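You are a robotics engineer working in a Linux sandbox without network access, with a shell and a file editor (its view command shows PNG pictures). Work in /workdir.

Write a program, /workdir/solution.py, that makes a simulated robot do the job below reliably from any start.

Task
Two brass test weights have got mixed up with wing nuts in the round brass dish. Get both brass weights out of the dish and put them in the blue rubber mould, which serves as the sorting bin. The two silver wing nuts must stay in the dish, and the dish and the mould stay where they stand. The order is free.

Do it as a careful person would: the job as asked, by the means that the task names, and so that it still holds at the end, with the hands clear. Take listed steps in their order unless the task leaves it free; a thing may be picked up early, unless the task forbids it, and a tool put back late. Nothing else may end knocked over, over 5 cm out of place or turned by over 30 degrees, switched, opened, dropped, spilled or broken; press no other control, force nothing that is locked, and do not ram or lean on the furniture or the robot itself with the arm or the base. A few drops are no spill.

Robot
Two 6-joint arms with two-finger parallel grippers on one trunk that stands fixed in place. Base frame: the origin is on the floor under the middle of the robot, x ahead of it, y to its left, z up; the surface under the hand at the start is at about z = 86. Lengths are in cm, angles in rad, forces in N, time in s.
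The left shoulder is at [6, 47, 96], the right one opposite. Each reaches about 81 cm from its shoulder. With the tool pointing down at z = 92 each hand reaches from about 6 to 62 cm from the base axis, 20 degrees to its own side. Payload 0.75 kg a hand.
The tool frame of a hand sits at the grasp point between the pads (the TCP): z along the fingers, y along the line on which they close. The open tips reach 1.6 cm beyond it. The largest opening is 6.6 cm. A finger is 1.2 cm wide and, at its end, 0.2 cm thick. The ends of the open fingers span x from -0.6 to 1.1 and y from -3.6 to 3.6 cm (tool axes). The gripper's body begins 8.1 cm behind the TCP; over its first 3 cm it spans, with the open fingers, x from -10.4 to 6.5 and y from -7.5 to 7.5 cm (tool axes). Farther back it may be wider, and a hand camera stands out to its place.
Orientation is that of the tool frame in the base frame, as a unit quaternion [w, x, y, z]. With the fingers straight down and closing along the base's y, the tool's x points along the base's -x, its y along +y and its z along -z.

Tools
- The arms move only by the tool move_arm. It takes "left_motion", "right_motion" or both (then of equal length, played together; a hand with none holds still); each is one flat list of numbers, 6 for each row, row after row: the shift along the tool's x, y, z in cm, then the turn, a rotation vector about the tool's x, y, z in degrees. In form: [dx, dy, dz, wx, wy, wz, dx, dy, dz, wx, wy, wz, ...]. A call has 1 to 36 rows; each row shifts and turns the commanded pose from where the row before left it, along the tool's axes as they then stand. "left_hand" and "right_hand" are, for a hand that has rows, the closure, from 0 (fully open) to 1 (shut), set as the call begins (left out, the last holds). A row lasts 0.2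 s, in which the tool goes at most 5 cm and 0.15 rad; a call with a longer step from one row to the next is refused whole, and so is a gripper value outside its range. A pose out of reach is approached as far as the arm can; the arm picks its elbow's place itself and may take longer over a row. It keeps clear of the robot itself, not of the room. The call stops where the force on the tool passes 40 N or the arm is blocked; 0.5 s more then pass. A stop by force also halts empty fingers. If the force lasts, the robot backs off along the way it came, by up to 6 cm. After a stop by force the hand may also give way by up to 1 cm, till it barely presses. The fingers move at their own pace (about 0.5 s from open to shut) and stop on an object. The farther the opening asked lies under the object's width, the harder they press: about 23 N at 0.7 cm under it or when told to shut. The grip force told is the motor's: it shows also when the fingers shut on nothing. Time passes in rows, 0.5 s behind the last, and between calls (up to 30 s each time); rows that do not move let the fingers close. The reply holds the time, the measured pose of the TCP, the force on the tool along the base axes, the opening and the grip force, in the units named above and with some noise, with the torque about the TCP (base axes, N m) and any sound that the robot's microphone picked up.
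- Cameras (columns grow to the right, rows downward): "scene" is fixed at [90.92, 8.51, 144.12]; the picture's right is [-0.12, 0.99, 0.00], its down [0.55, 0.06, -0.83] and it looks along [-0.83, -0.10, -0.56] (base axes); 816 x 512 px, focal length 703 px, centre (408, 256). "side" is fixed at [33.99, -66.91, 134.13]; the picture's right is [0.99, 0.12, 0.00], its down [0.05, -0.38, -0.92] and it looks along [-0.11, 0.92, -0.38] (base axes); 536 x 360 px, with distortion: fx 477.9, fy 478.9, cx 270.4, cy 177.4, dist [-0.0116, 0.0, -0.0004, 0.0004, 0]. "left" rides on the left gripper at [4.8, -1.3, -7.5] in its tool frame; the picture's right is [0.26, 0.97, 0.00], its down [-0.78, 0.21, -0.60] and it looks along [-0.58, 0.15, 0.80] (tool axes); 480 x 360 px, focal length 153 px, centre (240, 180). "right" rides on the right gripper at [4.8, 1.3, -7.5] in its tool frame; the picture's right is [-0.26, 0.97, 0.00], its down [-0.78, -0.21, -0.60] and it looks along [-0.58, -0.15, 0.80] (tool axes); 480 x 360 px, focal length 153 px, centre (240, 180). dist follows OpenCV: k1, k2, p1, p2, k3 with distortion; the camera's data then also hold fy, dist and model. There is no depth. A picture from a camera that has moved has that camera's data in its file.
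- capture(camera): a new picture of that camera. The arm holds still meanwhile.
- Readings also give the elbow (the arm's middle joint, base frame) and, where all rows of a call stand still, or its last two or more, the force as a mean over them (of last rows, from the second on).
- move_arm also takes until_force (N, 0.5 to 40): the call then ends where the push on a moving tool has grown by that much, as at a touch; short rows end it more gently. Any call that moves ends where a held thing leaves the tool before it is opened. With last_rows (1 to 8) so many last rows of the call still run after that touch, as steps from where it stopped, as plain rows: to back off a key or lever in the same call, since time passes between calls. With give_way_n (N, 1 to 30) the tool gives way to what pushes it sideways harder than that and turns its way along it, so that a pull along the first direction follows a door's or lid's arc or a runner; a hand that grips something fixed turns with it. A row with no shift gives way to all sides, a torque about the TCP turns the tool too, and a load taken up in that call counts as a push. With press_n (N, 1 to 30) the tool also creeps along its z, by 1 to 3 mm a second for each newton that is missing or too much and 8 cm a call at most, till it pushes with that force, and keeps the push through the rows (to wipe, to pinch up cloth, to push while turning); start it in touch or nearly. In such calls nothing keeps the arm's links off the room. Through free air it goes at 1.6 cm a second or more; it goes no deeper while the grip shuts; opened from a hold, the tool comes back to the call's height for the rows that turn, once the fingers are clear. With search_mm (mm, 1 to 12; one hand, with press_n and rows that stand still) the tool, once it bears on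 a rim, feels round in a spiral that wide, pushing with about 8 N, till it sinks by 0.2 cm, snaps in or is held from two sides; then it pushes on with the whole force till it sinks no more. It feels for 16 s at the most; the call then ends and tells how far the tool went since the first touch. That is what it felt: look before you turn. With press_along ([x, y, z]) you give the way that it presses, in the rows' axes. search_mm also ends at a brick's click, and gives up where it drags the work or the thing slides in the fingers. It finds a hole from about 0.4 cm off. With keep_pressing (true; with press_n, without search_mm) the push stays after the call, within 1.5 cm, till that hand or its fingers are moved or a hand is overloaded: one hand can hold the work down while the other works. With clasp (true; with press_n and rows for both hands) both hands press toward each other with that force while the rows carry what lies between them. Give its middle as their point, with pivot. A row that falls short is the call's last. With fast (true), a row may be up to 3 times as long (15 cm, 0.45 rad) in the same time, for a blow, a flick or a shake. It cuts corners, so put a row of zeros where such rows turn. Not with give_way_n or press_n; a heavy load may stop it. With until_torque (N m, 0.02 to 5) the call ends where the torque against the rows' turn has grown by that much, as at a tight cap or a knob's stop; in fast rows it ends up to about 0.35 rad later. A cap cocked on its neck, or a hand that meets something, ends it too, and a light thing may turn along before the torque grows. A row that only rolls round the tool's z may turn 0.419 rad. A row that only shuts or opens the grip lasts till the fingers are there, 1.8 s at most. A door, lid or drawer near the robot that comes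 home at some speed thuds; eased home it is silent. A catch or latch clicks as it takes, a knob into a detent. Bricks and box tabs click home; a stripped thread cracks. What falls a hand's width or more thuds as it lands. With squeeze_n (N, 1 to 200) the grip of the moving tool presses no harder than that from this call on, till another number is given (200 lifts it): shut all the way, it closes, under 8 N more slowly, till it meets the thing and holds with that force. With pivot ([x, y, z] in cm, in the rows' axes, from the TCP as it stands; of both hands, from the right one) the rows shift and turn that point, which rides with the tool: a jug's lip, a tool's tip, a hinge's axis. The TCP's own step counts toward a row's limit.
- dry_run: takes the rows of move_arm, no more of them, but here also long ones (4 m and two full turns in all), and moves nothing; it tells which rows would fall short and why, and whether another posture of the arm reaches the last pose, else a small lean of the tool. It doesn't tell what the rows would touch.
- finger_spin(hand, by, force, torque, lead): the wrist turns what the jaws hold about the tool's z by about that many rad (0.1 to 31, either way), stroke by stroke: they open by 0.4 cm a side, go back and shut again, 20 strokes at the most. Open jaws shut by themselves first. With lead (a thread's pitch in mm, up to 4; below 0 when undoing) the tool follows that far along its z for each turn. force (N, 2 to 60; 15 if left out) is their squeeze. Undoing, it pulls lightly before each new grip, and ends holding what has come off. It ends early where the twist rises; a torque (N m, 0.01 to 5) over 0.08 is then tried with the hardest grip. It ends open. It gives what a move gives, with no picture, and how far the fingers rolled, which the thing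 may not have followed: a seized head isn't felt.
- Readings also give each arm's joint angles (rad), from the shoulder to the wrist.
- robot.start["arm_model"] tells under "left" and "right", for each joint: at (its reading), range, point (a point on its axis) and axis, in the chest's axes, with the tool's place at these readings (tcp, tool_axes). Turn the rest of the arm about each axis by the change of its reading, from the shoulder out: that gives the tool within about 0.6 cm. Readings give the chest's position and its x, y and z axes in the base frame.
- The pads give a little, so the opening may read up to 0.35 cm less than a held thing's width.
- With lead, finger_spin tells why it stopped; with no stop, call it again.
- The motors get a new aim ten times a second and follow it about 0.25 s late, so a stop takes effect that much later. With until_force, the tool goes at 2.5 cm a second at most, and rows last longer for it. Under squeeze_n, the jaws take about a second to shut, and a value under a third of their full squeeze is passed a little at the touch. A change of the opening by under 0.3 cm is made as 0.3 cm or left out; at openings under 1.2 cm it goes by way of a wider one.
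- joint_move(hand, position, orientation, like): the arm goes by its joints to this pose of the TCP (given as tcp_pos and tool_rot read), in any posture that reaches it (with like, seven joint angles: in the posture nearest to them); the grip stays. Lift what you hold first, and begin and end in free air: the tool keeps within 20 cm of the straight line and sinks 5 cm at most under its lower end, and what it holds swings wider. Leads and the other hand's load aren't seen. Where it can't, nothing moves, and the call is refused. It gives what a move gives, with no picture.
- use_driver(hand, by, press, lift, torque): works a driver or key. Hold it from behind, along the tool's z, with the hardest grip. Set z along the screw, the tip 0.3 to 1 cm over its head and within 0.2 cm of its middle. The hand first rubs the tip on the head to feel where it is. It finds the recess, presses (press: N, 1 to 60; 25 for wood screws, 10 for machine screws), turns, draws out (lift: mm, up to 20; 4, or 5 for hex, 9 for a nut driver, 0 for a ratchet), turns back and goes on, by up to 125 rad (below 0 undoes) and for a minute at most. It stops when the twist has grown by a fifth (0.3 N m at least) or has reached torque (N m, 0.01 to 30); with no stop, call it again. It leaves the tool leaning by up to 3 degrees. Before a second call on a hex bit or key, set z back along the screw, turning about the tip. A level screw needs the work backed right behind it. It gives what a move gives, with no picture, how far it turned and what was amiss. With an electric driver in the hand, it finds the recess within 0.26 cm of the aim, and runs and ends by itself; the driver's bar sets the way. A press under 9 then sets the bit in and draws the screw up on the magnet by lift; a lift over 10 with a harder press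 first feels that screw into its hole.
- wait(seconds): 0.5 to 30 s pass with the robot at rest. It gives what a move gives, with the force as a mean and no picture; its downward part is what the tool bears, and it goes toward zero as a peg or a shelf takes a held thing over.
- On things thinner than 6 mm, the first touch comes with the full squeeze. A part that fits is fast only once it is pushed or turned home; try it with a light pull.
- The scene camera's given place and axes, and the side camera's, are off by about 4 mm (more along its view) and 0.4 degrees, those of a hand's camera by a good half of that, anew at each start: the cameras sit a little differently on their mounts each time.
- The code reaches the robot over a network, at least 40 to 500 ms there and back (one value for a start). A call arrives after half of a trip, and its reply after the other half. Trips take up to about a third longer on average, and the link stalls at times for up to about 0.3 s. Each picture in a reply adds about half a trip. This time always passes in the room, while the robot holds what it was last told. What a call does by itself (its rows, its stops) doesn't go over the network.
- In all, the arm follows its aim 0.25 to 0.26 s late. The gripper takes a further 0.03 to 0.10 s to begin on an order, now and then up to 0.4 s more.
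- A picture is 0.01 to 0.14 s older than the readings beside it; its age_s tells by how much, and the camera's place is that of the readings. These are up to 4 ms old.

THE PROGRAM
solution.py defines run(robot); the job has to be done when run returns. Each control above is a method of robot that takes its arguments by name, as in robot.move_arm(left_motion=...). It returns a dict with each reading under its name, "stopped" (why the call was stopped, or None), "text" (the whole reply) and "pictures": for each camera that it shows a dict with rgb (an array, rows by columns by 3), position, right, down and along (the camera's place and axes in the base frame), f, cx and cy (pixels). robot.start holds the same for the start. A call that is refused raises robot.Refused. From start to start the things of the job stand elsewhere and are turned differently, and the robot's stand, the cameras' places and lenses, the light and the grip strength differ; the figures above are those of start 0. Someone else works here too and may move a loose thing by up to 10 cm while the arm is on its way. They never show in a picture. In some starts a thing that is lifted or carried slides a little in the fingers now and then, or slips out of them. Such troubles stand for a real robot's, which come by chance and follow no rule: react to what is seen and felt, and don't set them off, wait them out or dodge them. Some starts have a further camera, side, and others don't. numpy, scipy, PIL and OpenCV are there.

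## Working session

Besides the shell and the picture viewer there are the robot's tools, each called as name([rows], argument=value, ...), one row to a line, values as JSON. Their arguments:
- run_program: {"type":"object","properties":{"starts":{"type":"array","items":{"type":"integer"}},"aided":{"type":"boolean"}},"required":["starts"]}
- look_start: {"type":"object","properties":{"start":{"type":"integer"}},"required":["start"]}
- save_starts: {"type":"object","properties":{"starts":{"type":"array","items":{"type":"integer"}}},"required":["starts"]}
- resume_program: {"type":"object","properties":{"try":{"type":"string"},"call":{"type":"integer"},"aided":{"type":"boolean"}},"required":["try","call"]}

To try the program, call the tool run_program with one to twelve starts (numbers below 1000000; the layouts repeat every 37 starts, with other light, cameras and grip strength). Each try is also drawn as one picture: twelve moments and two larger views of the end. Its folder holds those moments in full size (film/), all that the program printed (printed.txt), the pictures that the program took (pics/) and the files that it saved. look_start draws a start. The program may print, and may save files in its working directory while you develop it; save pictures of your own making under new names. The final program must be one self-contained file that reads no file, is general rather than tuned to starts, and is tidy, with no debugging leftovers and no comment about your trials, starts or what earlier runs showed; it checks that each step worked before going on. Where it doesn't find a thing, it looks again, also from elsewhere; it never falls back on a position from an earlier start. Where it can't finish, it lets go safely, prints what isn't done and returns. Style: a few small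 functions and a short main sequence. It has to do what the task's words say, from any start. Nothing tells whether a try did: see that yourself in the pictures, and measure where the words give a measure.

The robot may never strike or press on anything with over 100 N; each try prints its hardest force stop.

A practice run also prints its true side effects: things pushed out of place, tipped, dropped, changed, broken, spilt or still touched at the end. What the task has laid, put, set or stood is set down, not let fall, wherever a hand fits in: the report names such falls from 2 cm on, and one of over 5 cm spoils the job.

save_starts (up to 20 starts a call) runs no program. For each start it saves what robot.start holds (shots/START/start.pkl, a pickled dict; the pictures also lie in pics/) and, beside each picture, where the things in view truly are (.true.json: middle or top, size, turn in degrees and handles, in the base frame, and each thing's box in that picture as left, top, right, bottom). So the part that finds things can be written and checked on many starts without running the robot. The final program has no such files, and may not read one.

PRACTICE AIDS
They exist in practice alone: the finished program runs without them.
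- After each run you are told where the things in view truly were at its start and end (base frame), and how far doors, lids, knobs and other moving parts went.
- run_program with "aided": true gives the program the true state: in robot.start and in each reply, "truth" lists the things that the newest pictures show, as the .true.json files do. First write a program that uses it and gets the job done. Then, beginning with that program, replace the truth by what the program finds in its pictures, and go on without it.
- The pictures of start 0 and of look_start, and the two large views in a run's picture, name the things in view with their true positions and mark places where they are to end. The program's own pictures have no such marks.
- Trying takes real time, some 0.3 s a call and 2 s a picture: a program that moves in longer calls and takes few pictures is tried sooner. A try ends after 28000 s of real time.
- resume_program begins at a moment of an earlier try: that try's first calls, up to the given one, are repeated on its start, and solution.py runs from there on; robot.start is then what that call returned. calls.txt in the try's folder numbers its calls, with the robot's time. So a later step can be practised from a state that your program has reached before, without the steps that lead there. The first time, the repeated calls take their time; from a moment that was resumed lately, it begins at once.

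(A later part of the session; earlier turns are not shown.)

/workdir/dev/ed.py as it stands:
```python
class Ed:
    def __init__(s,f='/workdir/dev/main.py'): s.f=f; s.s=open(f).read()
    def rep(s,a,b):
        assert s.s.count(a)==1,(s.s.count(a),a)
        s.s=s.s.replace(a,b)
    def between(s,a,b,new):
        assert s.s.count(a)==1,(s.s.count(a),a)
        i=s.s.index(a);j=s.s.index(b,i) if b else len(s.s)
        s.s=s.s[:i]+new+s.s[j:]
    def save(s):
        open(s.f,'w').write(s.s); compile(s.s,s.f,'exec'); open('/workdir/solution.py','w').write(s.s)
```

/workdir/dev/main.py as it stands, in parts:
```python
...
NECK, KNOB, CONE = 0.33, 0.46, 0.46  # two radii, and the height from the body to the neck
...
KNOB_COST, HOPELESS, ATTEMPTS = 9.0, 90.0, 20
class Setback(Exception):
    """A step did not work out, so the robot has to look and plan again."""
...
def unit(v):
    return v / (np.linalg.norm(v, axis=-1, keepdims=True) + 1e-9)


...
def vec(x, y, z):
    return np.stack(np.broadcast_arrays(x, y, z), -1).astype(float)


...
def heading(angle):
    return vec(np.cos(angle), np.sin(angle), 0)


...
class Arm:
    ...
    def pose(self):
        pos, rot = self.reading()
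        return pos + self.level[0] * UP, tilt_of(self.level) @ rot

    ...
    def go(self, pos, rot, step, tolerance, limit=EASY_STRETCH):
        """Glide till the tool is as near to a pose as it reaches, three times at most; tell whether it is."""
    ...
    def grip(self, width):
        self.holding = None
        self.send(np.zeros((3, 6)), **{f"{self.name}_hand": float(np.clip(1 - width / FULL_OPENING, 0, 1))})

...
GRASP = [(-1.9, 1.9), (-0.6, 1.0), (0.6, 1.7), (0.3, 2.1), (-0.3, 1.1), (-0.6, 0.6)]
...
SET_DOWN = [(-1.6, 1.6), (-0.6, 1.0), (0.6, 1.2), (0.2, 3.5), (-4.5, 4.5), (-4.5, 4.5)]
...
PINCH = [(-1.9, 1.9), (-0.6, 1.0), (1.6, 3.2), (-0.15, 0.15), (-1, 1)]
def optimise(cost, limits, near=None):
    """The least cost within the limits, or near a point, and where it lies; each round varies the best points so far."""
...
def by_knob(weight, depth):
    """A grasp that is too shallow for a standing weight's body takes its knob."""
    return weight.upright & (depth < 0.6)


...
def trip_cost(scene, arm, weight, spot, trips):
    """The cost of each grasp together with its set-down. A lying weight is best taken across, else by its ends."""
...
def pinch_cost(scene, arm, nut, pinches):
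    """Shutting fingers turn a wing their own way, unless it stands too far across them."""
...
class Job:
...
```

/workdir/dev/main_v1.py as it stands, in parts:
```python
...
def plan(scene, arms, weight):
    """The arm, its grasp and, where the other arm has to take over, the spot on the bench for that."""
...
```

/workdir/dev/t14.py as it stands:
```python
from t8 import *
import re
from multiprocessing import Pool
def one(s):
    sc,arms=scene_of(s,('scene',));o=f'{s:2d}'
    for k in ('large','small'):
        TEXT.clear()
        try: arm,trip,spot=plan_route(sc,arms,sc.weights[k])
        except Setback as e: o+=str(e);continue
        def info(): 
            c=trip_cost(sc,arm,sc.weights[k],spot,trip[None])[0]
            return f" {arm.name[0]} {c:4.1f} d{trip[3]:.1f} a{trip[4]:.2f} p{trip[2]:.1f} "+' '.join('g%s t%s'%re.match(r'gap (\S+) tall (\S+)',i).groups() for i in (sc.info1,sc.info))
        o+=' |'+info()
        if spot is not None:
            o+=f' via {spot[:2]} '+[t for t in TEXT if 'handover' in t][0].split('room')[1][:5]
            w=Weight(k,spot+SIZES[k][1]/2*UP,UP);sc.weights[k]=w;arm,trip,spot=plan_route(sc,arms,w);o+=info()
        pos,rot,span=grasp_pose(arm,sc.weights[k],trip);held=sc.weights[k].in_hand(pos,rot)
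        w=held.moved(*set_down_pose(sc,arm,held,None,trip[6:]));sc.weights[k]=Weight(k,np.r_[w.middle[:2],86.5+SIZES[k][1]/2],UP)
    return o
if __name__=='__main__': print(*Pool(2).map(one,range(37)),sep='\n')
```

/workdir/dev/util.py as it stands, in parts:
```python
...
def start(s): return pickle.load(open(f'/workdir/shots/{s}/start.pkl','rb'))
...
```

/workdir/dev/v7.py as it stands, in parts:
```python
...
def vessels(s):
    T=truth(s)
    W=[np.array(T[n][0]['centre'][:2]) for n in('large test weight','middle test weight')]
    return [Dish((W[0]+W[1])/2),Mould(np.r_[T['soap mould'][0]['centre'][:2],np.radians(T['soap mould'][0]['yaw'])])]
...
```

```bash
cd /workdir; for s in 32 10 21 24 3; do echo == $s; grep "TRIP\|ROUTE\|miss \|gripped\|hold\|release\|STOP\|SETB" runs/021_start$s/dbg.txt | cut -c1-130; done
```

```text
== 32
TRIP large [58.57 -9.93 87.67] [-0. -0.  1.]
    ROUTE right None [48.4, 4.5]
    miss [-0.2  -0.28 -0.07]
    gripped 0.88 span 0.92 held [0.87 0.24 3.23] [-0.38 -0.01 -0.92]
    hold [1.09 0.32 3.  ] [-0.38 -0.11 -0.92] width 0.88
    hold [1.04 0.27 3.11] [-0.4  -0.14 -0.91] width 0.88
    hold [0.69 0.13 2.94] [-0.2  -0.12 -0.97] width 0.88
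    hold [0.69 0.13 2.94] [-0.2  -0.12 -0.97] width 0.88
    release at [52.51  8.09 89.18] [-0.25 -0.41  0.88] fall 0.96
TRIP small [63.43 -5.72 87.5 ] [-0. -0.  1.]
    ROUTE right None [63.9, 3.8]
    miss [0.17 0.03 0.13]
    gripped 0.88 span 0.92 held [ 1.81 -0.01  2.62] [-0.71 -0.   -0.71]
    hold [1.86 0.21 2.76] [-0.69 -0.14 -0.71] width 0.88
    hold [1.78 0.23 2.7 ] [-0.69 -0.12 -0.71] width 0.88
    hold [1.59 0.16 2.56] [-0.57 -0.11 -0.81] width 0.88
    hold [1.59 0.16 2.56] [-0.57 -0.11 -0.81] width 0.88
    release at [50.35 11.5  88.28] [-0.07 -0.22  0.97] fall 0.45
== 10
TRIP small [64.23 -5.1  87.52] [-0. -0.  1.]
    ROUTE right None [69.1, 3.7]
    miss [-0.06 -0.02  0.03]
    gripped 0.88 span 0.92 held [1.52 0.02 2.78] [-0.66  0.01 -0.75]
    STOP 58.660644250160395 stopped in row 4 (right hand): the force on the tool passed its limit at 40 N (the readings are from a
    STOP 58.31139419240105 stopped in row 4 (right hand): the force on the tool passed its limit at 40 N (the readings are from af
    hold [ 1.49 -0.02  2.71] [-0.65 -0.02 -0.76] width 0.88
    hold [ 1.6  -0.04  2.74] [-0.64 -0.02 -0.77] width 0.88
    hold [ 1.29 -0.11  3.22] [-0.63 -0.02 -0.77] width 0.88
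    hold [ 1.29 -0.11  3.22] [-0.63 -0.02 -0.77] width 0.88
    release at [52.68  8.18 87.97] [-0.01 -0.06  1.  ] fall 0.31
TRIP large [59.35 -9.46 87.68] [-0. -0.  1.]
    ROUTE right None [52.3, 6.8]
    miss [ 0.05 -0.08 -0.09]
    gripped 0.9 span 0.92 held [1.2  0.09 3.08] [-0.4   0.   -0.91]
    STOP 58.29166897630057 stopped in row 3 (right hand): the force on the tool passed its limit at 40 N (the readings are from af
    hold [ 1.3  -0.04  3.18] [-0.42 -0.01 -0.91] width 0.9
    hold [ 1.28 -0.06  3.13] [-0.42 -0.01 -0.91] width 0.9
    hold [ 1.17 -0.09  3.5 ] [-0.44 -0.02 -0.9 ] width 0.9
    hold [ 1.14 -0.05  3.06] [-0.35 -0.01 -0.94] width 0.9
    release at [55.38  6.51 89.4 ] [-0.21 -0.28  0.94] fall 1.27
    STOP 58.378431172799296 stopped in row 3 (right hand): the force on the tool passed its limit at 40 N (the readings are from a
== 21
TRIP small [39.56 -8.62 87.51] [-0.  0.  1.]
    ROUTE right None [0.6, -2.2]
    miss [ 0.05  0.   -0.1 ]
    gripped 0.84 span 0.92 held [0.72 0.01 3.03] [-0.21  0.02 -0.98]
    STOP 57.493676833802745 stopped in row 6 (right hand): the held thing left the tool; the commanded pose is now the measured on
SETBACK the weight slipped out
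TRIP large [ 34.71 -12.29  87.67] [-0.01 -0.    1.  ]
    ROUTE right None [-0.3, -1.5]
    miss [-0.02  0.06 -0.16]
    gripped 0.88 span 0.92 held [ 0.63 -0.06  3.17] [-0.1   0.01 -1.  ]
    hold [ 0.69 -0.15  3.08] [-0.09  0.07 -0.99] width 0.88
    hold [ 0.75 -0.13  2.96] [-0.07  0.06 -1.  ] width 0.88
    hold [ 0.67 -0.12  3.09] [-0.06  0.04 -1.  ] width 0.88
    hold [ 0.76 -0.12  3.11] [-0.13  0.05 -0.99] width 0.88
    release at [39.17  2.44 88.32] [-0.07 -0.07  1.  ] fall 0.43
== 24
TRIP large [42.    3.64 87.68] [-0. -0.  1.]
    ROUTE left None [-2.3, 30.8]
    miss [0.   0.03 0.1 ]
    gripped 0.86 span 0.92 held [0.66 0.04 3.41] [-0.15 -0.01 -0.99]
    hold [0.68 0.14 3.22] [-0.12 -0.04 -0.99] width 0.86
    hold [0.6  0.13 3.47] [-0.12 -0.04 -0.99] width 0.86
    hold [0.64 0.12 3.19] [-0.11 -0.06 -0.99] width 0.86
    hold [0.6  0.13 3.42] [-0.11 -0.04 -0.99] width 0.86
    release at [52.04 21.92 88.1 ] [-0.02 -0.03  1.  ] fall 0.28
TRIP small [46.62  7.61 87.49] [-0. -0.  1.]
    ROUTE left None [-2.2, 23.9]
    miss [ 0.03 -0.07  0.1 ]
    gripped 0.86 span 0.92 held [0.8  0.08 3.21] [-0.22 -0.   -0.97]
    hold [0.6  0.02 3.2 ] [-0.22  0.   -0.98] width 0.86
    hold [0.65 0.   3.23] [-0.22  0.02 -0.98] width 0.86
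    hold [0.66 0.05 3.2 ] [-0.21  0.01 -0.98] width 0.86
    hold [0.56 0.05 3.44] [-0.22  0.02 -0.98] width 0.86
    release at [46.59 22.22 87.83] [0.03 0.   1.  ] fall 0.19
== 3
TRIP large [ 46.45 -16.59  87.67] [-0.  0.  1.]
    ROUTE right None [19.7, -2.2]
    miss [ 0.03 -0.01  0.16]
    gripped 0.89 span 0.92 held [0.64 0.   3.48] [-0.09  0.01 -1.  ]
    hold [0.59 0.13 3.77] [-0.1  -0.07 -0.99] width 0.84
    hold [0.68 0.1  3.95] [-0.1  -0.08 -0.99] width 0.86
    hold [0.53 0.06 3.66] [-0.11 -0.06 -0.99] width 0.86
    hold [0.64 0.09 3.94] [-0.11 -0.06 -0.99] width 0.86
    release at [32.64  6.39 87.9 ] [ 0.03 -0.08  1.  ] fall 0.02
TRIP small [ 50.96 -11.95  87.51] [-0. -0.  1.]
    ROUTE right None [24.8, -1.9]
    miss [-0.    0.07 -0.19]
    gripped 0.86 span 0.92 held [ 0.86 -0.04  2.9 ] [-0.32 -0.01 -0.95]
    hold [ 0.69 -0.32  3.36] [-0.32  0.12 -0.94] width 0.84
    hold [ 0.67 -0.37  3.62] [-0.33  0.14 -0.93] width 0.84
    hold [ 0.74 -0.35  3.74] [-0.36  0.12 -0.93] width 0.84
    hold [ 0.75 -0.33  3.38] [-0.34  0.12 -0.93] width 0.84
    release at [32.25 10.11 88.41] [-0.1   0.07  0.99] fall 0.69
```

```bash
cd /workdir/dev; python3 - <<'E'
from ed import Ed
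e=Ed()
e.rep('KNOB_COST, HOPELESS, ATTEMPTS = 9.0,','KNOB_COST, HOPELESS, ATTEMPTS = 6.0,')
e.rep('stretch - 58.6','stretch - 58.2')
e.save()
E
python3 t14.py | sed 's/ t0.0//g; s/ a0\.[0-9]*//g'
```

```text
 0 | l  7.6 d0.4 p1.6 g0.78 g0.73 | l  7.9 d0.5 p1.5 g0.66 g0.73
 1 | r 15.5 d0.5 p1.2 g0.45 g0.64 | r  1.5 d1.6 p1.4 g0.61 g0.74 via [45. -1.]  6.0  l  5.7 d1.3 p1.6 g1.07 g0.62
 2 | r  7.3 d0.3 p1.7 g0.78 g0.70 | r  7.9 d0.3 p1.7 g1.58 g0.72
 3 | r  6.9 d0.4 p1.7 g0.84 g0.72 | r  3.5 d1.3 p1.4 g0.92 g0.60
 4 | l 12.8 d0.5 p1.0 g0.35 g0.72 | r  1.9 d1.7 p1.7 g0.74 g0.72 via [39.  3.]  6.0  l  0.6 d1.7 p1.7 g0.87 g0.73
 5 | r 10.5 d0.4 p1.7 g0.73 g0.66 | r 10.9 d0.3 p1.6 g1.07 g0.69
 6 | r  9.6 d0.3 p1.4 g0.66 g0.79 | r  4.8 d1.3 p1.6 g0.73 g0.65
 7 | r 13.0 d0.5 p1.4 g0.55 g0.71 | r 13.3 d0.3 p1.6 g0.76 g0.68
 8 | r  7.8 d0.3 p1.5 g0.71 g0.72 | r  7.6 d0.4 p1.7 g1.46 g0.73
 9 | r  9.8 d0.4 p1.6 g0.73 t0.9 g0.66 | r  8.9 d0.5 p1.7 g1.37 g0.71
10 | r 15.6 d0.4 p1.0 g0.25 g0.68 | r 15.7 d0.3 p1.2 g0.33 g0.67
11 | r  8.9 d0.4 p1.6 g0.70 g0.69 | r  9.3 d0.4 p1.7 g1.29 g0.69
12 | r 15.2 d0.3 p1.4 g0.40 g0.67 | r 13.6 d0.3 p1.6 g0.74 g0.62
13 | r  7.2 d0.6 p1.5 g0.67 g0.73 | r  7.9 d0.4 p1.7 g1.68 g0.71
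14 | r  5.5 d1.7 p1.4 g0.66 g0.58 t2.0 | r  4.0 d1.5 p1.6 g0.78 g0.60
15 | r  9.7 d0.6 p1.5 g0.61 g0.69 | r  1.9 d1.6 p1.6 g0.75 g0.73 via [41. -1.]  4.5  l  1.3 d1.5 p1.7 g0.91 g0.60
16 | r  7.5 d0.5 p1.6 g0.71 g0.71 via [44.  3.]  7.8  l  1.0 d2.1 p1.7 g0.79 g0.68 | r  2.9 d1.4 p1.7 g0.71 g0.72 via [44.  3.]  7.8  l  2.2 d1.4 p1.6 g1.10 g0.60
17 | r 11.6 d0.4 p1.4 g0.56 g0.60 | r  8.0 d1.1 p1.7 g0.89 g0.53
18 | r  4.7 d1.6 p1.6 g0.60 g0.68 t2.0 | r  5.3 d1.2 p1.4 g0.59 g0.61 t2.0
19 | r 15.4 d0.4 p1.2 g0.50 g0.62 | r  2.6 d1.4 p1.7 g0.72 g0.72 via [44.  7.]  5.8  l  6.4 d1.1 p1.7 g1.27 g0.44
20 | l  9.9 d0.6 p1.4 g0.60 g0.71 | r  0.9 d1.7 p1.7 g0.76 g0.72 via [39.  3.]  5.0  l  1.2 d1.5 p1.5 g1.02 g0.59
21 | r  7.6 d0.5 p1.6 g0.74 g0.70 | r  2.7 d1.3 p1.7 g0.97 g0.67
22 | r  1.1 d2.0 p1.6 g0.73 g0.69 | r  2.6 d1.3 p1.7 g0.84 g0.60
23 | r  7.8 d0.5 p1.6 g0.78 g0.71 | r  3.5 d1.5 p1.5 g0.82 g0.63
24 | l  6.6 d0.3 p1.7 g0.75 g0.72 | l  2.8 d1.6 p1.3 g0.58 g0.70
25 | l  3.6 d1.9 p1.3 g0.56 g0.69 | l  5.1 d1.1 p1.5 g0.71 g0.57
26 | r  8.0 d0.5 p1.6 g0.78 g0.73 | l  4.3 d1.4 p1.3 g0.51 g0.61
27 | r  9.8 d0.5 p1.4 g0.59 g0.71 | r  4.4 d1.4 p1.6 g0.92 g0.59
28 | r  2.3 d2.0 p1.4 g0.59 g0.70 via [41. -1.]  7.0  l  1.2 d2.0 p1.7 g0.87 g0.70 | r  6.4 d1.1 p1.7 g1.00 g0.51
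29 | r  6.6 d0.3 p1.7 g1.14 g0.71 | r  1.6 d1.6 p1.7 g0.85 g0.73
30 | r 10.8 d0.4 p1.5 g0.52 g0.67 | r 10.3 d0.4 p1.7 g1.30 g0.71
31 | r  4.9 d1.8 p1.5 g0.77 g0.62 | r  7.3 d0.4 p1.7 g1.48 g0.72
32 | r 14.4 d0.3 p1.4 g0.48 g0.68 | r 15.6 d0.3 p1.2 g0.31 g0.73
33 | r 15.1 d0.3 p1.5 g0.64 g0.62 | r  1.4 d1.7 p1.7 g0.77 g0.72 via [39.  2.]  8.0  l  4.6 d1.4 p1.7 g1.15 g0.46
34 | r  6.7 d0.4 p1.7 g0.79 g0.72 | r  7.2 d0.5 p1.7 g1.47 g0.73
35 | r  9.4 d0.5 p1.5 g0.58 g0.70 | r  8.9 d0.5 p1.7 g1.60 g0.74
36 | r  7.9 d0.4 p1.6 g0.69 g0.73 | r  3.9 d1.6 p1.6 g0.85 g0.68 t2.0
```

```bash
cd /workdir/dev; python3 - <<'E'
from ed import Ed
e=Ed()
e.rep('KNOB_COST, HOPELESS, ATTEMPTS = 6.0,','HOPELESS, ATTEMPTS =')
e.rep('''(0.6, 1.7), (0.3, 2.1), (-0.3, 1.1), (-0.6, 0.6)]
''','''(0.6, 1.7), (0.55, 2.1), (-0.3, 1.1), (-0.6, 0.6)]
KNOB_GRASP = GRASP[:3] + [(-CONE, -CONE)] + GRASP[4:]
''')
e.between('def by_knob','def grasp_pose','')
e.between('    depth, span = np.where(by_knob','    return weight.middle + (top','''    span = np.where(depth < 0, 2 * KNOB, np.ptp(reach, axis=-1))
''')
e.rep('np.where(by_knob(weight, depth), KNOB_COST,','np.where(depth < 0, 7,')
e.rep('''    cost, trip = optimise(lambda trips: trip_cost(scene, arm, weight, spot, trips), GRASP + SET_DOWN, near)
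''','''    """The best trip and its cost. Where room or reach is short, a standing weight is taken by its knob."""
    cost, trip = cheapest(optimise(lambda trips: trip_cost(scene, arm, weight, spot, trips), grasp + SET_DOWN, near)
                          for grasp in ([GRASP, KNOB_GRASP] if weight.upright else [GRASP]))
''')
e.rep('''def grasp_pose(''','''def cheapest(plans):
    return min(plans, key=lambda plan: plan[0])


def grasp_pose(''')
e.rep('min(routes, key=lambda route: route[0])','cheapest(routes)')
e.rep('min(route[0] for route in routes) > 10','cheapest(routes)[0] > 10')
e.rep('''    plans = [(*optimise(lambda pinches: pinch_cost(scene, arm, nut, pinches), PINCH), arm) for arm in arms]
    cost, pinch, arm = min(plans, key=lambda plan: plan[0])
''','''    cost, pinch, arm = cheapest((*optimise(lambda pinches: pinch_cost(scene, arm, nut, pinches), PINCH), arm) for arm in arms)
''')
e.save()
E
cat > harness_drop.py <<'E'


_put = Job.put
def put(self, arm, spot):
    if not hasattr(self, "todo"):
        self.rnd = np.random.default_rng(int(abs(self.robot.start["left_tcp_pos"][0] * 100 + self.robot.start["right_tcp_pos"][1] * 1000)))
        self.todo = [["dish"], ["dish"], ["bench"], ["dish", "dish"], ["rim"]][self.rnd.integers(5)]
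    if not self.todo:
        return _put(self, arm, spot)
    sc, rnd, place = self.scene, self.rnd, self.todo.pop()
    pos, rot = arm.pose()
    dish, mould = sc.vessels[Dish].middle, sc.vessels[Mould].middle
    goal = {"dish": 0.4 * dish + 0.6 * pos, "rim": dish + 7 * unit(mould - dish), "bench": dish + 9.5 * unit(mould - dish)}[place]
    rot = Rotation.from_rotvec(0.5 * heading(rnd.uniform(0, 6.28))).as_matrix() @ rot
    arm.go(vec(*goal[:2], 96), rot, 1.5, 1.0)
    arm.grip(arm.width + 1.5)
    raise Setback("HARNESS dropped it over the " + place)
Job.put = put
E
cat main.py harness_drop.py > ../solution.py
```

```text
(no output)
```

run_program(starts=[1,15,23,28,30,31,34,36], aided=true)

```text
start 1: the program ran to its end; ended at 308 s after 158 calls; force stops 0; side effects: none; picture: runs/022_start1/film.png
truly, at the start (base frame, cm): middle test weight middle [46.0, -12.5, 88.0], turned -4.0 degrees; soap mould middle [59.2, 6.1, 88.5], turned -153.0 degrees; large test weight middle [40.7, -16.2, 88.2], turned -4.0 degrees; brass dish middle [43.3, -14.3, 88.9], turned -4.0 degrees; wing nut middle [41.0, -11.7, 87.2], turned -4.0 degrees; wing nut middle [45.6, -17.0, 87.2], turned -4.0 degrees; diesel injector middle [53.7, 23.0, 92.5], turned -4.0 degrees; workshop rag middle [47.6, -37.4, 86.1], its own corners [[39.7, -46.2, 86.1], [54.4, -46.6, 86.1], [55.2, -29.0, 86.1], [40.4, -28.5, 86.2]], 100% lying open; diesel injector middle [54.0, 27.0, 92.5], turned -4.0 degrees; diesel injector middle [54.3, 31.0, 92.5], turned -4.0 degrees; injector rack middle [54.2, 29.0, 88.0], turned -4.0 degrees; diesel injector middle [54.6, 35.0, 92.5], turned -4.0 degrees; vice crank middle [30.8, -59.6, 94.3], turned to 0.0 degrees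 (shut 0.0, open 360.0)
truly, at the end (base frame, cm): middle test weight middle [62.1, 5.4, 88.1], turned 47.0 degrees; soap mould middle [59.2, 6.1, 88.5], turned -153.0 degrees; large test weight middle [58.4, 3.9, 88.3], turned -151.0 degrees; vice crank middle [30.8, -59.6, 94.3], turned to 0.0 degrees (shut 0.0, open 360.0); workshop rag middle [47.6, -37.4, 86.1], its own corners [[39.7, -46.2, 86.1], [54.4, -46.6, 86.1], [55.2, -29.0, 86.1], [40.4, -28.5, 86.2]], 100% lying open; brass dish middle [43.3, -14.4, 88.9], turned -4.0 degrees; diesel injector middle [54.3, 31.0, 92.5], turned -4.0 degrees; diesel injector middle [54.0, 27.0, 92.5], turned -4.0 degrees; wing nut middle [45.6, -17.0, 87.2], turned -4.0 degrees; diesel injector middle [54.6, 35.0, 92.5], turned -4.0 degrees; wing nut middle [41.0, -11.7, 87.2], turned -4.0 degrees; diesel injector middle [53.7, 23.0, 92.5], turned -4.0 degrees; bench vice jaw middle [42.2, -60.4, 94.3], slid to 0.0 (shut 0.0, open 5.6); injector rack middle [54.2, 29.0, 88.0], turned -4.0 degrees; rusty pipe nipple middle [54.6, 48.8, 87.3], turned 86.0 degrees; rusty coach bolt middle [54.5, 54.5, 86.9], turned 86.0 degrees
truly, parts that move: vice crank turns from 0 (shut) to 360 (open) degrees: 0 at the start, 0 to 0 on the way, 0 at the end; bench vice jaw slides from 0 (shut) to 56 (open) mm: 0 at the start, 0 to 0 on the way, 0 at the end; battery charger switch turns from 0 (shut) to 70 (open) degrees: -0 at the start, -0 to -0 on the way, -0 at the end; blow booth door turns from 0 (shut) to 105 (open) degrees: 0 at the start, 0 to 0 on the way, 0 at the end; injector tester pump lever turns from 0 (shut) to 40 (open) degrees: -0 at the start, -0 to -0 on the way, -0 at the end; pressure pipe union turns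 from 0 (shut) to 85 (open) degrees: 85 at the start, 85 to 85 on the way, 85 at the end
Looking again: HARNESS dropped it over the dish.
Both weights are in the mould.

start 15: the program ran to its end; ended at 180 s after 94 calls; force stops 0; side effects: none; picture: runs/022_start15/film.png
truly, at the start (base frame, cm): middle test weight middle [57.7, -6.6, 88.0], turned 3.0 degrees; soap mould middle [49.1, 7.8, 88.5], turned 75.0 degrees; large test weight middle [52.9, -10.8, 88.2], turned 3.0 degrees; diesel injector middle [47.8, 28.9, 92.5], turned 3.0 degrees; workshop rag middle [49.3, -31.7, 86.1], its own corners [[42.5, -41.4, 86.1], [57.2, -40.0, 86.1], [55.7, -22.4, 86.1], [41.0, -23.8, 86.2]], 100% lying open; wing nut middle [52.7, -6.3, 87.2], turned 3.0 degrees; brass dish middle [55.3, -8.7, 88.9], turned 3.0 degrees; diesel injector middle [47.6, 32.9, 92.5], turned 3.0 degrees; wing nut middle [58.0, -11.1, 87.2], turned 3.0 degrees; diesel injector middle [47.4, 36.9, 92.5], turned 3.0 degrees; injector rack middle [47.5, 34.9, 88.0], turned 3.0 degrees; vice crank middle [35.4, -55.8, 94.3], turned to 0.0 degrees (shut 0.0, open 360.0); diesel injector middle [47.2, 40.9, 92.5], turned 3.0 degrees; bench vice jaw middle [46.8, -55.2, 94.3], slid to 0.0 (shut 0.0, open 5.6); blow booth door middle [70.3, -33.1, 97.7], turned to 0.0 degrees (shut 0.0, open 105.0)
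truly, at the end (base frame, cm): middle test weight middle [50.0, 8.1, 88.1], turned 3.0 degrees; soap mould middle [49.1, 7.8, 88.5], turned 75.0 degrees; large test weight middle [48.9, 4.5, 87.8], turned -27.0 degrees; diesel injector middle [47.6, 32.9, 92.5], turned 3.0 degrees; diesel injector middle [47.4, 36.9, 92.5], turned 3.0 degrees; vice crank middle [35.4, -55.8, 94.3], turned to 0.0 degrees (shut 0.0, open 360.0); diesel injector middle [47.8, 28.9, 92.5], turned 3.0 degrees; diesel injector middle [47.2, 40.9, 92.5], turned 3.0 degrees; injector rack middle [47.5, 34.9, 88.0], turned 3.0 degrees; workshop rag middle [49.3, -31.7, 86.1], its own corners [[42.5, -41.4, 86.1], [57.2, -40.0, 86.1], [55.7, -22.4, 86.1], [41.0, -23.8, 86.2]], 100% lying open; bench vice jaw middle [46.8, -55.2, 94.3], slid to 0.0 (shut 0.0, open 5.6); rusty pipe nipple middle [45.4, 54.6, 87.3], turned 93.0 degrees; rusty coach bolt middle [44.6, 60.3, 86.9], turned 93.0 degrees; brass dish middle [55.3, -8.7, 88.9], turned 3.0 degrees; wing nut middle [52.7, -5.9, 87.2], turned 18.0 degrees; rusty hinge strap middle [44.8, 66.8, 86.4], turned 93.0 degrees
truly, parts that move: vice crank turns from 0 (shut) to 360 (open) degrees: 0 at the start, 0 to 0 on the way, 0 at the end; bench vice jaw slides from 0 (shut) to 56 (open) mm: 0 at the start, 0 to 0 on the way, 0 at the end; blow booth door turns from 0 (shut) to 105 (open) degrees: 0 at the start, 0 to 0 on the way, 0 at the end; battery charger switch turns from 0 (shut) to 70 (open) degrees: -0 at the start, -0 to -0 on the way, -0 at the end; injector tester pump lever turns from 0 (shut) to 40 (open) degrees: -0 at the start, -0 to -0 on the way, -0 at the end
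Looking again: HARNESS dropped it over the dish.
Both weights are in the mould.

start 23: the program ran to its end; ended at 180 s after 107 calls; force stops 0; side effects: none; picture: runs/022_start23/film.png
truly, at the start (base frame, cm): middle test weight middle [41.8, -14.1, 88.0], turned -7.0 degrees; soap mould middle [48.5, -0.4, 88.5], turned 107.0 degrees; large test weight middle [36.4, -17.5, 88.2], turned -7.0 degrees; brass dish middle [39.1, -15.8, 88.9], turned -7.0 degrees; wing nut middle [41.3, -18.6, 87.2], turned -7.0 degrees; wing nut middle [36.9, -13.0, 87.2], turned -7.0 degrees; workshop rag middle [38.7, -38.6, 86.1], its own corners [[30.4, -47.0, 86.1], [45.1, -48.2, 86.1], [46.7, -30.5, 86.1], [32.0, -29.4, 86.2]], 100% lying open; diesel injector middle [47.6, 21.4, 92.5], turned -7.0 degrees; blow booth door middle [59.2, -43.6, 97.7], turned to 0.0 degrees (shut 0.0, open 105.0); diesel injector middle [48.1, 25.4, 92.5], turned -7.0 degrees; diesel injector middle [48.6, 29.4, 92.5], turned -7.0 degrees; injector rack middle [48.3, 27.4, 88.0], turned -7.0 degrees; bench vice jaw middle [32.2, -61.3, 94.3], slid to 0.0 (shut 0.0, open 5.6); vice crank middle [20.9, -60.0, 94.3], turned to 0.0 degrees (shut 0.0, open 360.0); diesel injector middle [49.0, 33.3, 92.5], turned -7.0 degrees; battery charger switch middle [67.9, -19.2, 90.5], turned to -0.0 degrees (shut 0.0, open 70.0)
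truly, at the end (base frame, cm): middle test weight middle [49.7, 1.4, 88.1], turned 8.0 degrees; soap mould middle [48.5, -0.4, 88.5], turned 107.0 degrees; large test weight middle [49.3, -2.2, 88.3], turned -136.0 degrees; workshop rag middle [38.7, -38.6, 86.1], its own corners [[30.4, -47.0, 86.1], [45.1, -48.2, 86.1], [46.7, -30.5, 86.1], [32.0, -29.4, 86.2]], 100% lying open; diesel injector middle [48.6, 29.4, 92.5], turned -7.0 degrees; diesel injector middle [49.0, 33.3, 92.5], turned -7.0 degrees; diesel injector middle [48.1, 25.4, 92.5], turned -7.0 degrees; vice crank middle [20.9, -60.0, 94.3], turned to 0.0 degrees (shut 0.0, open 360.0); brass dish middle [39.0, -15.8, 88.9], turned -7.0 degrees; wing nut middle [41.2, -18.6, 87.2], turned -7.0 degrees; diesel injector middle [47.6, 21.4, 92.5], turned -7.0 degrees; wing nut middle [36.8, -12.8, 87.2], turned -28.0 degrees; bench vice jaw middle [32.2, -61.3, 94.3], slid to 0.0 (shut 0.0, open 5.6); injector rack middle [48.3, 27.4, 88.0], turned -7.0 degrees; rusty pipe nipple middle [49.7, 47.2, 87.3], turned 83.0 degrees; blow booth door middle [59.2, -43.6, 97.7], turned to 0.0 degrees (shut 0.0, open 105.0)
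truly, parts that move: blow booth door turns from 0 (shut) to 105 (open) degrees: 0 at the start, 0 to 0 on the way, 0 at the end; bench vice jaw slides from 0 (shut) to 56 (open) mm: 0 at the start, 0 to 0 on the way, 0 at the end; vice crank turns from 0 (shut) to 360 (open) degrees: 0 at the start, 0 to 0 on the way, 0 at the end; battery charger switch turns from 0 (shut) to 70 (open) degrees: -0 at the start, -0 to -0 on the way, -0 at the end; injector tester pump lever turns from 0 (shut) to 40 (open) degrees: -0 at the start, -0 to -0 on the way, -0 at the end; pressure pipe union turns from 0 (shut) to 85 (open) degrees: 85 at the start, 85 to 85 on the way, 85 at the end
Looking again: HARNESS dropped it over the dish.
Looking again: the large weight is no longer where it was.
Both weights are in the mould.

start 28: the program ran to its end; ended at 144 s after 98 calls; force stops 0; side effects: none; picture: runs/022_start28/film.png
truly, at the start (base frame, cm): middle test weight middle [53.1, -9.8, 88.0], turned 6.0 degrees; soap mould middle [41.4, 11.6, 88.5], turned 153.0 degrees; large test weight middle [48.5, -14.3, 88.2], turned 6.0 degrees; diesel injector middle [44.7, 25.5, 92.5], turned 6.0 degrees; wing nut middle [48.1, -9.8, 87.2], turned 6.0 degrees; diesel injector middle [44.4, 29.5, 92.5], turned 6.0 degrees; brass dish middle [50.8, -12.0, 88.9], turned 6.0 degrees; wing nut middle [53.5, -14.3, 87.2], turned 6.0 degrees; diesel injector middle [44.0, 33.5, 92.5], turned 6.0 degrees; workshop rag middle [48.8, -35.0, 86.1], its own corners [[42.5, -45.0, 86.1], [57.1, -43.0, 86.1], [54.8, -25.4, 86.1], [40.2, -27.5, 86.2]], 100% lying open; injector rack middle [44.2, 31.5, 88.0], turned 6.0 degrees; diesel injector middle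 [43.6, 37.5, 92.5], turned 6.0 degrees; vice crank middle [36.0, -59.7, 94.3], turned to 0.0 degrees (shut 0.0, open 360.0); blow booth door middle [69.9, -35.5, 97.7], turned to 0.0 degrees (shut 0.0, open 105.0)
truly, at the end (base frame, cm): middle test weight middle [38.9, 12.6, 88.1], turned 11.0 degrees; soap mould middle [41.4, 11.6, 88.5], turned 153.0 degrees; large test weight middle [42.3, 12.6, 87.8], turned 66.0 degrees; diesel injector middle [44.0, 33.5, 92.5], turned 6.0 degrees; diesel injector middle [43.6, 37.5, 92.5], turned 6.0 degrees; diesel injector middle [44.4, 29.5, 92.5], turned 6.0 degrees; diesel injector middle [44.7, 25.5, 92.5], turned 6.0 degrees; injector rack middle [44.2, 31.5, 88.0], turned 6.0 degrees; rusty pipe nipple middle [41.3, 51.1, 87.3], turned 96.0 degrees; vice crank middle [36.0, -59.7, 94.3], turned to 0.0 degrees (shut 0.0, open 360.0); workshop rag middle [48.8, -35.0, 86.1], its own corners [[42.5, -45.0, 86.1], [57.1, -43.0, 86.1], [54.8, -25.4, 86.1], [40.2, -27.5, 86.2]], 100% lying open; rusty coach bolt middle [40.2, 56.8, 86.9], turned 96.0 degrees; bench vice jaw middle [47.3, -58.6, 94.3], slid to 0.0 (shut 0.0, open 5.6); wing nut middle [48.1, -9.8, 87.2], turned 6.0 degrees; brass dish middle [50.8, -12.0, 88.9], turned 6.0 degrees; rusty hinge strap middle [40.1, 63.3, 86.4], turned 96.0 degrees
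truly, parts that move: vice crank turns from 0 (shut) to 360 (open) degrees: 0 at the start, 0 to 0 on the way, 0 at the end; blow booth door turns from 0 (shut) to 105 (open) degrees: 0 at the start, 0 to 0 on the way, 0 at the end; bench vice jaw slides from 0 (shut) to 56 (open) mm: 0 at the start, 0 to 0 on the way, 0 at the end; battery charger switch turns from 0 (shut) to 70 (open) degrees: -0 at the start, -0 to -0 on the way, -0 at the end; injector tester pump lever turns from 0 (shut) to 40 (open) degrees: -0 at the start, -0 to -0 on the way, -0 at the end; pressure pipe union turns from 0 (shut) to 85 (open) degrees: 85 at the start, 85 to 85 on the way, 85 at the end
Looking again: HARNESS dropped it over the dish.
Both weights are in the mould.

start 30: the program ran to its end; ended at 404 s after 238 calls; force stops 0; side effects: none; picture: runs/022_start30/film.png
truly, at the start (base frame, cm): middle test weight middle [53.4, -8.3, 88.0], turned -1.0 degrees; soap mould middle [51.7, 4.4, 88.5], turned 85.0 degrees; large test weight middle [48.3, -12.2, 88.2], turned -1.0 degrees; workshop rag middle [44.9, -32.8, 86.1], its own corners [[37.5, -42.0, 86.1], [52.3, -41.7, 86.1], [52.0, -24.0, 86.1], [37.3, -24.4, 86.2]], 100% lying open; wing nut middle [48.4, -7.7, 87.2], turned -1.0 degrees; brass dish middle [50.8, -10.3, 88.9], turned -1.0 degrees; diesel injector middle [47.8, 27.8, 92.5], turned -1.0 degrees; wing nut middle [53.3, -12.8, 87.2], turned -1.0 degrees; diesel injector middle [47.9, 31.8, 92.5], turned -1.0 degrees; vice crank middle [29.4, -55.9, 94.3], turned to 0.0 degrees (shut 0.0, open 360.0); diesel injector middle [48.0, 35.8, 92.5], turned -1.0 degrees; injector rack middle [47.9, 33.8, 88.0], turned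 -1.0 degrees; bench vice jaw middle [40.7, -56.1, 94.3], slid to 0.0 (shut 0.0, open 5.6); blow booth door middle [65.8, -35.7, 97.7], turned to 0.0 degrees (shut 0.0, open 105.0); diesel injector middle [48.0, 39.8, 92.5], turned -1.0 degrees
truly, at the end (base frame, cm): middle test weight middle [52.4, 1.8, 88.1], turned 54.0 degrees; soap mould middle [52.6, 4.4, 88.5], turned 82.0 degrees; large test weight middle [54.2, 6.0, 87.8], turned 87.0 degrees; vice crank middle [29.4, -55.9, 94.3], turned to 0.0 degrees (shut 0.0, open 360.0); diesel injector middle [47.9, 31.8, 92.5], turned -1.0 degrees; diesel injector middle [48.0, 35.8, 92.5], turned -1.0 degrees; diesel injector middle [47.8, 27.8, 92.5], turned -1.0 degrees; diesel injector middle [48.0, 39.8, 92.5], turned -1.0 degrees; workshop rag middle [44.9, -32.8, 86.1], its own corners [[37.5, -42.0, 86.1], [52.3, -41.7, 86.1], [52.0, -24.0, 86.1], [37.3, -24.4, 86.2]], 100% lying open; injector rack middle [47.9, 33.8, 88.0], turned -1.0 degrees; bench vice jaw middle [40.7, -56.1, 94.3], slid to 0.0 (shut 0.0, open 5.6); rusty pipe nipple middle [47.3, 53.6, 87.3], turned 89.0 degrees; rusty coach bolt middle [46.8, 59.3, 86.9], turned 89.0 degrees; brass dish middle [51.3, -9.7, 88.9], turned 0.0 degrees; wing nut middle [48.7, -7.3, 87.2], turned 0.0 degrees; wing nut middle [53.6, -12.4, 87.2], turned 0.0 degrees
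truly, parts that move: vice crank turns from 0 (shut) to 360 (open) degrees: 0 at the start, 0 to 0 on the way, 0 at the end; bench vice jaw slides from 0 (shut) to 56 (open) mm: 0 at the start, 0 to 0 on the way, 0 at the end; blow booth door turns from 0 (shut) to 105 (open) degrees: 0 at the start, 0 to 0 on the way, 0 at the end; battery charger switch turns from 0 (shut) to 70 (open) degrees: -0 at the start, -0 to -0 on the way, -0 at the end; injector tester pump lever turns from 0 (shut) to 40 (open) degrees: -0 at the start, -0 to -0 on the way, -0 at the end
Looking again: HARNESS dropped it over the dish.
Looking again: HARNESS dropped it over the dish.
Looking again: the large weight is no longer where it was.
Looking again: the large weight is no longer where it was.
Looking again: the grip missed the weight's body.
Looking again: the grip missed the weight's body.
Both weights are in the mould.

start 31: the program ran to its end; ended at 214 s after 146 calls; force stops 0; side effects: none; picture: runs/022_start31/film.png
truly, at the start (base frame, cm): middle test weight middle [35.4, -14.4, 88.0], turned -5.0 degrees; soap mould middle [45.1, -1.2, 88.5], turned 76.0 degrees; large test weight middle [30.1, -17.9, 88.2], turned -5.0 degrees; wing nut middle [35.0, -18.9, 87.2], turned -5.0 degrees; brass dish middle [32.7, -16.1, 88.9], turned -5.0 degrees; wing nut middle [30.5, -13.4, 87.2], turned -5.0 degrees; workshop rag middle [37.6, -39.4, 86.1], its own corners [[29.5, -48.0, 86.1], [44.2, -48.8, 86.1], [45.3, -31.1, 86.1], [30.6, -30.3, 86.2]], 100% lying open; diesel injector middle [45.1, 20.9, 92.5], turned -5.0 degrees; diesel injector middle [45.5, 24.8, 92.5], turned -5.0 degrees; blow booth door middle [58.2, -43.8, 97.7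], turned to 0.0 degrees (shut 0.0, open 105.0); diesel injector middle [45.9, 28.8, 92.5], turned -5.0 degrees; injector rack middle [45.7, 26.8, 88.0], turned -5.0 degrees; diesel injector middle [46.3, 32.8, 92.5], turned -5.0 degrees; battery charger switch middle [66.3, -19.3, 90.5], turned to -0.0 degrees (shut 0.0, open 70.0); bench vice jaw middle [31.6, -62.2, 94.3], slid to 0.0 (shut 0.0, open 5.6); vice crank middle [20.3, -61.2, 94.3], turned to 0.0 degrees (shut 0.0, open 360.0)
truly, at the end (base frame, cm): middle test weight middle [46.8, -2.5, 88.1], turned -76.0 degrees; soap mould middle [45.3, -1.2, 88.5], turned 76.0 degrees; large test weight middle [43.6, -2.1, 88.7], turned -44.0 degrees; diesel injector middle [46.3, 32.8, 92.5], turned -5.0 degrees; diesel injector middle [45.9, 28.8, 92.5], turned -5.0 degrees; workshop rag middle [37.6, -39.4, 86.1], its own corners [[29.5, -48.0, 86.1], [44.2, -48.8, 86.1], [45.3, -31.1, 86.1], [30.6, -30.3, 86.2]], 100% lying open; diesel injector middle [45.5, 24.8, 92.5], turned -5.0 degrees; wing nut middle [35.0, -18.9, 87.2], turned -5.0 degrees; brass dish middle [32.7, -16.2, 88.9], turned -5.0 degrees; diesel injector middle [45.1, 20.9, 92.5], turned -5.0 degrees; wing nut middle [30.5, -13.4, 87.2], turned -5.0 degrees; injector rack middle [45.7, 26.8, 88.0], turned -5.0 degrees; vice crank middle [20.3, -61.2, 94.3], turned to 0.0 degrees (shut 0.0, open 360.0); rusty pipe nipple middle [46.6, 46.6, 87.3], turned 85.0 degrees; bench vice jaw middle [31.6, -62.2, 94.3], slid to 0.0 (shut 0.0, open 5.6); rusty coach bolt middle [46.5, 52.4, 86.9], turned 85.0 degrees
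truly, parts that move: blow booth door turns from 0 (shut) to 105 (open) degrees: 0 at the start, 0 to 0 on the way, 0 at the end; battery charger switch turns from 0 (shut) to 70 (open) degrees: -0 at the start, -0 to -0 on the way, -0 at the end; bench vice jaw slides from 0 (shut) to 56 (open) mm: 0 at the start, 0 to 0 on the way, 0 at the end; vice crank turns from 0 (shut) to 360 (open) degrees: 0 at the start, 0 to 0 on the way, 0 at the end; injector tester pump lever turns from 0 (shut) to 40 (open) degrees: -0 at the start, -0 to -0 on the way, -0 at the end; pressure pipe union turns from 0 (shut) to 85 (open) degrees: 85 at the start, 85 to 85 on the way, 85 at the end
Looking again: HARNESS dropped it over the dish.
Looking again: the large weight is no longer where it was.
Looking again: HARNESS dropped it over the dish.
Both weights are in the mould.

start 34: the program ran to its end; ended at 321 s after 200 calls; force stops 0; side effects: wing nuts was pushed out of place; picture: runs/022_start34/film.png
truly, at the start (base frame, cm): middle test weight middle [42.8, -11.9, 88.0], turned -3.0 degrees; soap mould middle [42.7, 2.5, 88.5], turned 75.0 degrees; large test weight middle [37.6, -15.7, 88.2], turned -3.0 degrees; brass dish middle [40.2, -13.8, 88.9], turned -3.0 degrees; wing nut middle [42.6, -16.4, 87.2], turned -3.0 degrees; wing nut middle [37.9, -11.2, 87.2], turned -3.0 degrees; workshop rag middle [44.6, -36.7, 86.1], its own corners [[36.9, -45.7, 86.1], [51.7, -45.8, 86.1], [52.0, -28.1, 86.1], [37.2, -28.0, 86.2]], 100% lying open; diesel injector middle [49.4, 23.8, 92.5], turned -3.0 degrees; diesel injector middle [49.6, 27.8, 92.5], turned -3.0 degrees; blow booth door middle [65.4, -40.3, 97.7], turned to 0.0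 degrees (shut 0.0, open 105.0); vice crank middle [28.4, -59.3, 94.3], turned to 0.0 degrees (shut 0.0, open 360.0); diesel injector middle [49.8, 31.8, 92.5], turned -3.0 degrees; bench vice jaw middle [39.7, -59.8, 94.3], slid to 0.0 (shut 0.0, open 5.6); injector rack middle [49.7, 29.8, 88.0], turned -3.0 degrees; diesel injector middle [50.0, 35.8, 92.5], turned -3.0 degrees; battery charger switch middle [72.4, -15.4, 90.5], turned to -0.0 degrees (shut 0.0, open 70.0)
truly, at the end (base frame, cm): middle test weight middle [42.0, -0.8, 87.6], turned -18.0 degrees; soap mould middle [42.8, 2.5, 88.5], turned 75.0 degrees; large test weight middle [44.1, 2.8, 87.8], turned -177.0 degrees; vice crank middle [28.4, -59.3, 94.3], turned to 0.0 degrees (shut 0.0, open 360.0); diesel injector middle [49.8, 31.8, 92.5], turned -3.0 degrees; diesel injector middle [50.0, 35.8, 92.5], turned -3.0 degrees; diesel injector middle [49.6, 27.8, 92.5], turned -3.0 degrees; workshop rag middle [44.6, -36.7, 86.1], its own corners [[36.9, -45.7, 86.1], [51.7, -45.8, 86.1], [52.0, -28.1, 86.1], [37.2, -28.0, 86.2]], 100% lying open; diesel injector middle [49.4, 23.8, 92.5], turned -3.0 degrees; brass dish middle [41.9, -14.8, 88.9], turned -5.0 degrees; injector rack middle [49.7, 29.8, 88.0], turned -3.0 degrees; wing nut middle [39.4, -12.1, 87.2], turned -5.0 degrees; bench vice jaw middle [39.7, -59.8, 94.3], slid to 0.0 (shut 0.0, open 5.6); wing nut middle [45.4, -15.6, 87.2], turned -175.0 degrees; rusty pipe nipple middle [49.7, 49.6, 87.3], turned 87.0 degrees; rusty coach bolt middle [49.4, 55.3, 86.9], turned 87.0 degrees
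truly, parts that move: blow booth door turns from 0 (shut) to 105 (open) degrees: 0 at the start, 0 to 0 on the way, 0 at the end; vice crank turns from 0 (shut) to 360 (open) degrees: 0 at the start, 0 to 0 on the way, 0 at the end; bench vice jaw slides from 0 (shut) to 56 (open) mm: 0 at the start, 0 to 0 on the way, 0 at the end; battery charger switch turns from 0 (shut) to 70 (open) degrees: -0 at the start, -0 to -0 on the way, -0 at the end; injector tester pump lever turns from 0 (shut) to 40 (open) degrees: -0 at the start, -0 to -0 on the way, -0 at the end
Looking again: the weight slipped out.
Looking again: HARNESS dropped it over the dish.
Looking again: HARNESS dropped it over the dish.
Looking again: the weight slipped out.
Both weights are in the mould.

start 36: the program ran to its end; ended at 170 s after 108 calls; force stops 0; side effects: wing nuts tipped; wing nuts was pushed out of place; picture: runs/022_start36/film.png
truly, at the start (base frame, cm): middle test weight middle [48.2, -16.9, 88.0], turned -7.0 degrees; soap mould middle [44.5, 1.3, 88.5], turned -53.0 degrees; large test weight middle [42.7, -20.3, 88.2], turned -7.0 degrees; brass dish middle [45.5, -18.6, 88.9], turned -7.0 degrees; wing nut middle [43.3, -15.8, 87.2], turned -7.0 degrees; wing nut middle [47.6, -21.4, 87.2], turned -7.0 degrees; workshop rag middle [38.8, -40.6, 86.1], its own corners [[30.5, -49.0, 86.1], [45.2, -50.2, 86.1], [46.8, -32.6, 86.1], [32.1, -31.4, 86.2]], 100% lying open; diesel injector middle [47.8, 19.4, 92.5], turned -7.0 degrees; diesel injector middle [48.3, 23.4, 92.5], turned -7.0 degrees; diesel injector middle [48.8, 27.3, 92.5], turned -7.0 degrees; blow booth door middle [59.3, -45.6, 97.7], turned to 0.0 degrees (shut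 0.0, open 105.0); injector rack middle [48.5, 25.3, 88.0], turned -7.0 degrees; diesel injector middle [49.2, 31.3, 92.5], turned -7.0 degrees; bench vice jaw middle [32.3, -63.3, 94.3], slid to 0.0 (shut 0.0, open 5.6); vice crank middle [21.0, -62.0, 94.3], turned to 0.0 degrees (shut 0.0, open 360.0); battery charger switch middle [68.0, -21.3, 90.5], turned to -0.0 degrees (shut 0.0, open 70.0)
truly, at the end (base frame, cm): middle test weight middle [44.7, 3.6, 88.1], turned -21.0 degrees; soap mould middle [44.5, 1.3, 88.5], turned -53.0 degrees; large test weight middle [45.2, -0.4, 87.8], turned -45.0 degrees; workshop rag middle [38.8, -40.6, 86.1], its own corners [[30.5, -49.0, 86.1], [45.2, -50.2, 86.1], [46.8, -32.6, 86.1], [32.1, -31.4, 86.2]], 100% lying open; diesel injector middle [49.2, 31.3, 92.5], turned -7.0 degrees; diesel injector middle [48.8, 27.3, 92.5], turned -7.0 degrees; diesel injector middle [48.3, 23.4, 92.5], turned -7.0 degrees; diesel injector middle [47.8, 19.4, 92.5], turned -7.0 degrees; vice crank middle [21.0, -62.0, 94.3], turned to 0.0 degrees (shut 0.0, open 360.0); brass dish middle [45.4, -18.7, 88.9], turned -6.0 degrees; wing nut middle [43.2, -15.9, 87.2], turned -6.0 degrees; injector rack middle [48.5, 25.3, 88.0], turned -7.0 degrees; bench vice jaw middle [32.3, -63.3, 94.3], slid to 0.0 (shut 0.0, open 5.6); wing nut middle [48.4, -19.0, 87.0], turned 18.0 degrees; rusty pipe nipple middle [49.9, 45.1, 87.3], turned 83.0 degrees; rusty coach bolt middle [50.0, 50.9, 86.9], turned 83.0 degrees
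truly, parts that move: blow booth door turns from 0 (shut) to 105 (open) degrees: 0 at the start, 0 to 0 on the way, 0 at the end; bench vice jaw slides from 0 (shut) to 56 (open) mm: 0 at the start, 0 to 0 on the way, 0 at the end; vice crank turns from 0 (shut) to 360 (open) degrees: 0 at the start, 0 to 0 on the way, 0 at the end; battery charger switch turns from 0 (shut) to 70 (open) degrees: -0 at the start, -0 to -0 on the way, -0 at the end; injector tester pump lever turns from 0 (shut) to 40 (open) degrees: -0 at the start, -0 to -0 on the way, -0 at the end; pressure pipe union turns from 0 (shut) to 85 (open) degrees: 85 at the start, 85 to 85 on the way, 85 at the end
Looking again: HARNESS dropped it over the dish.
Both weights are in the mould.
```

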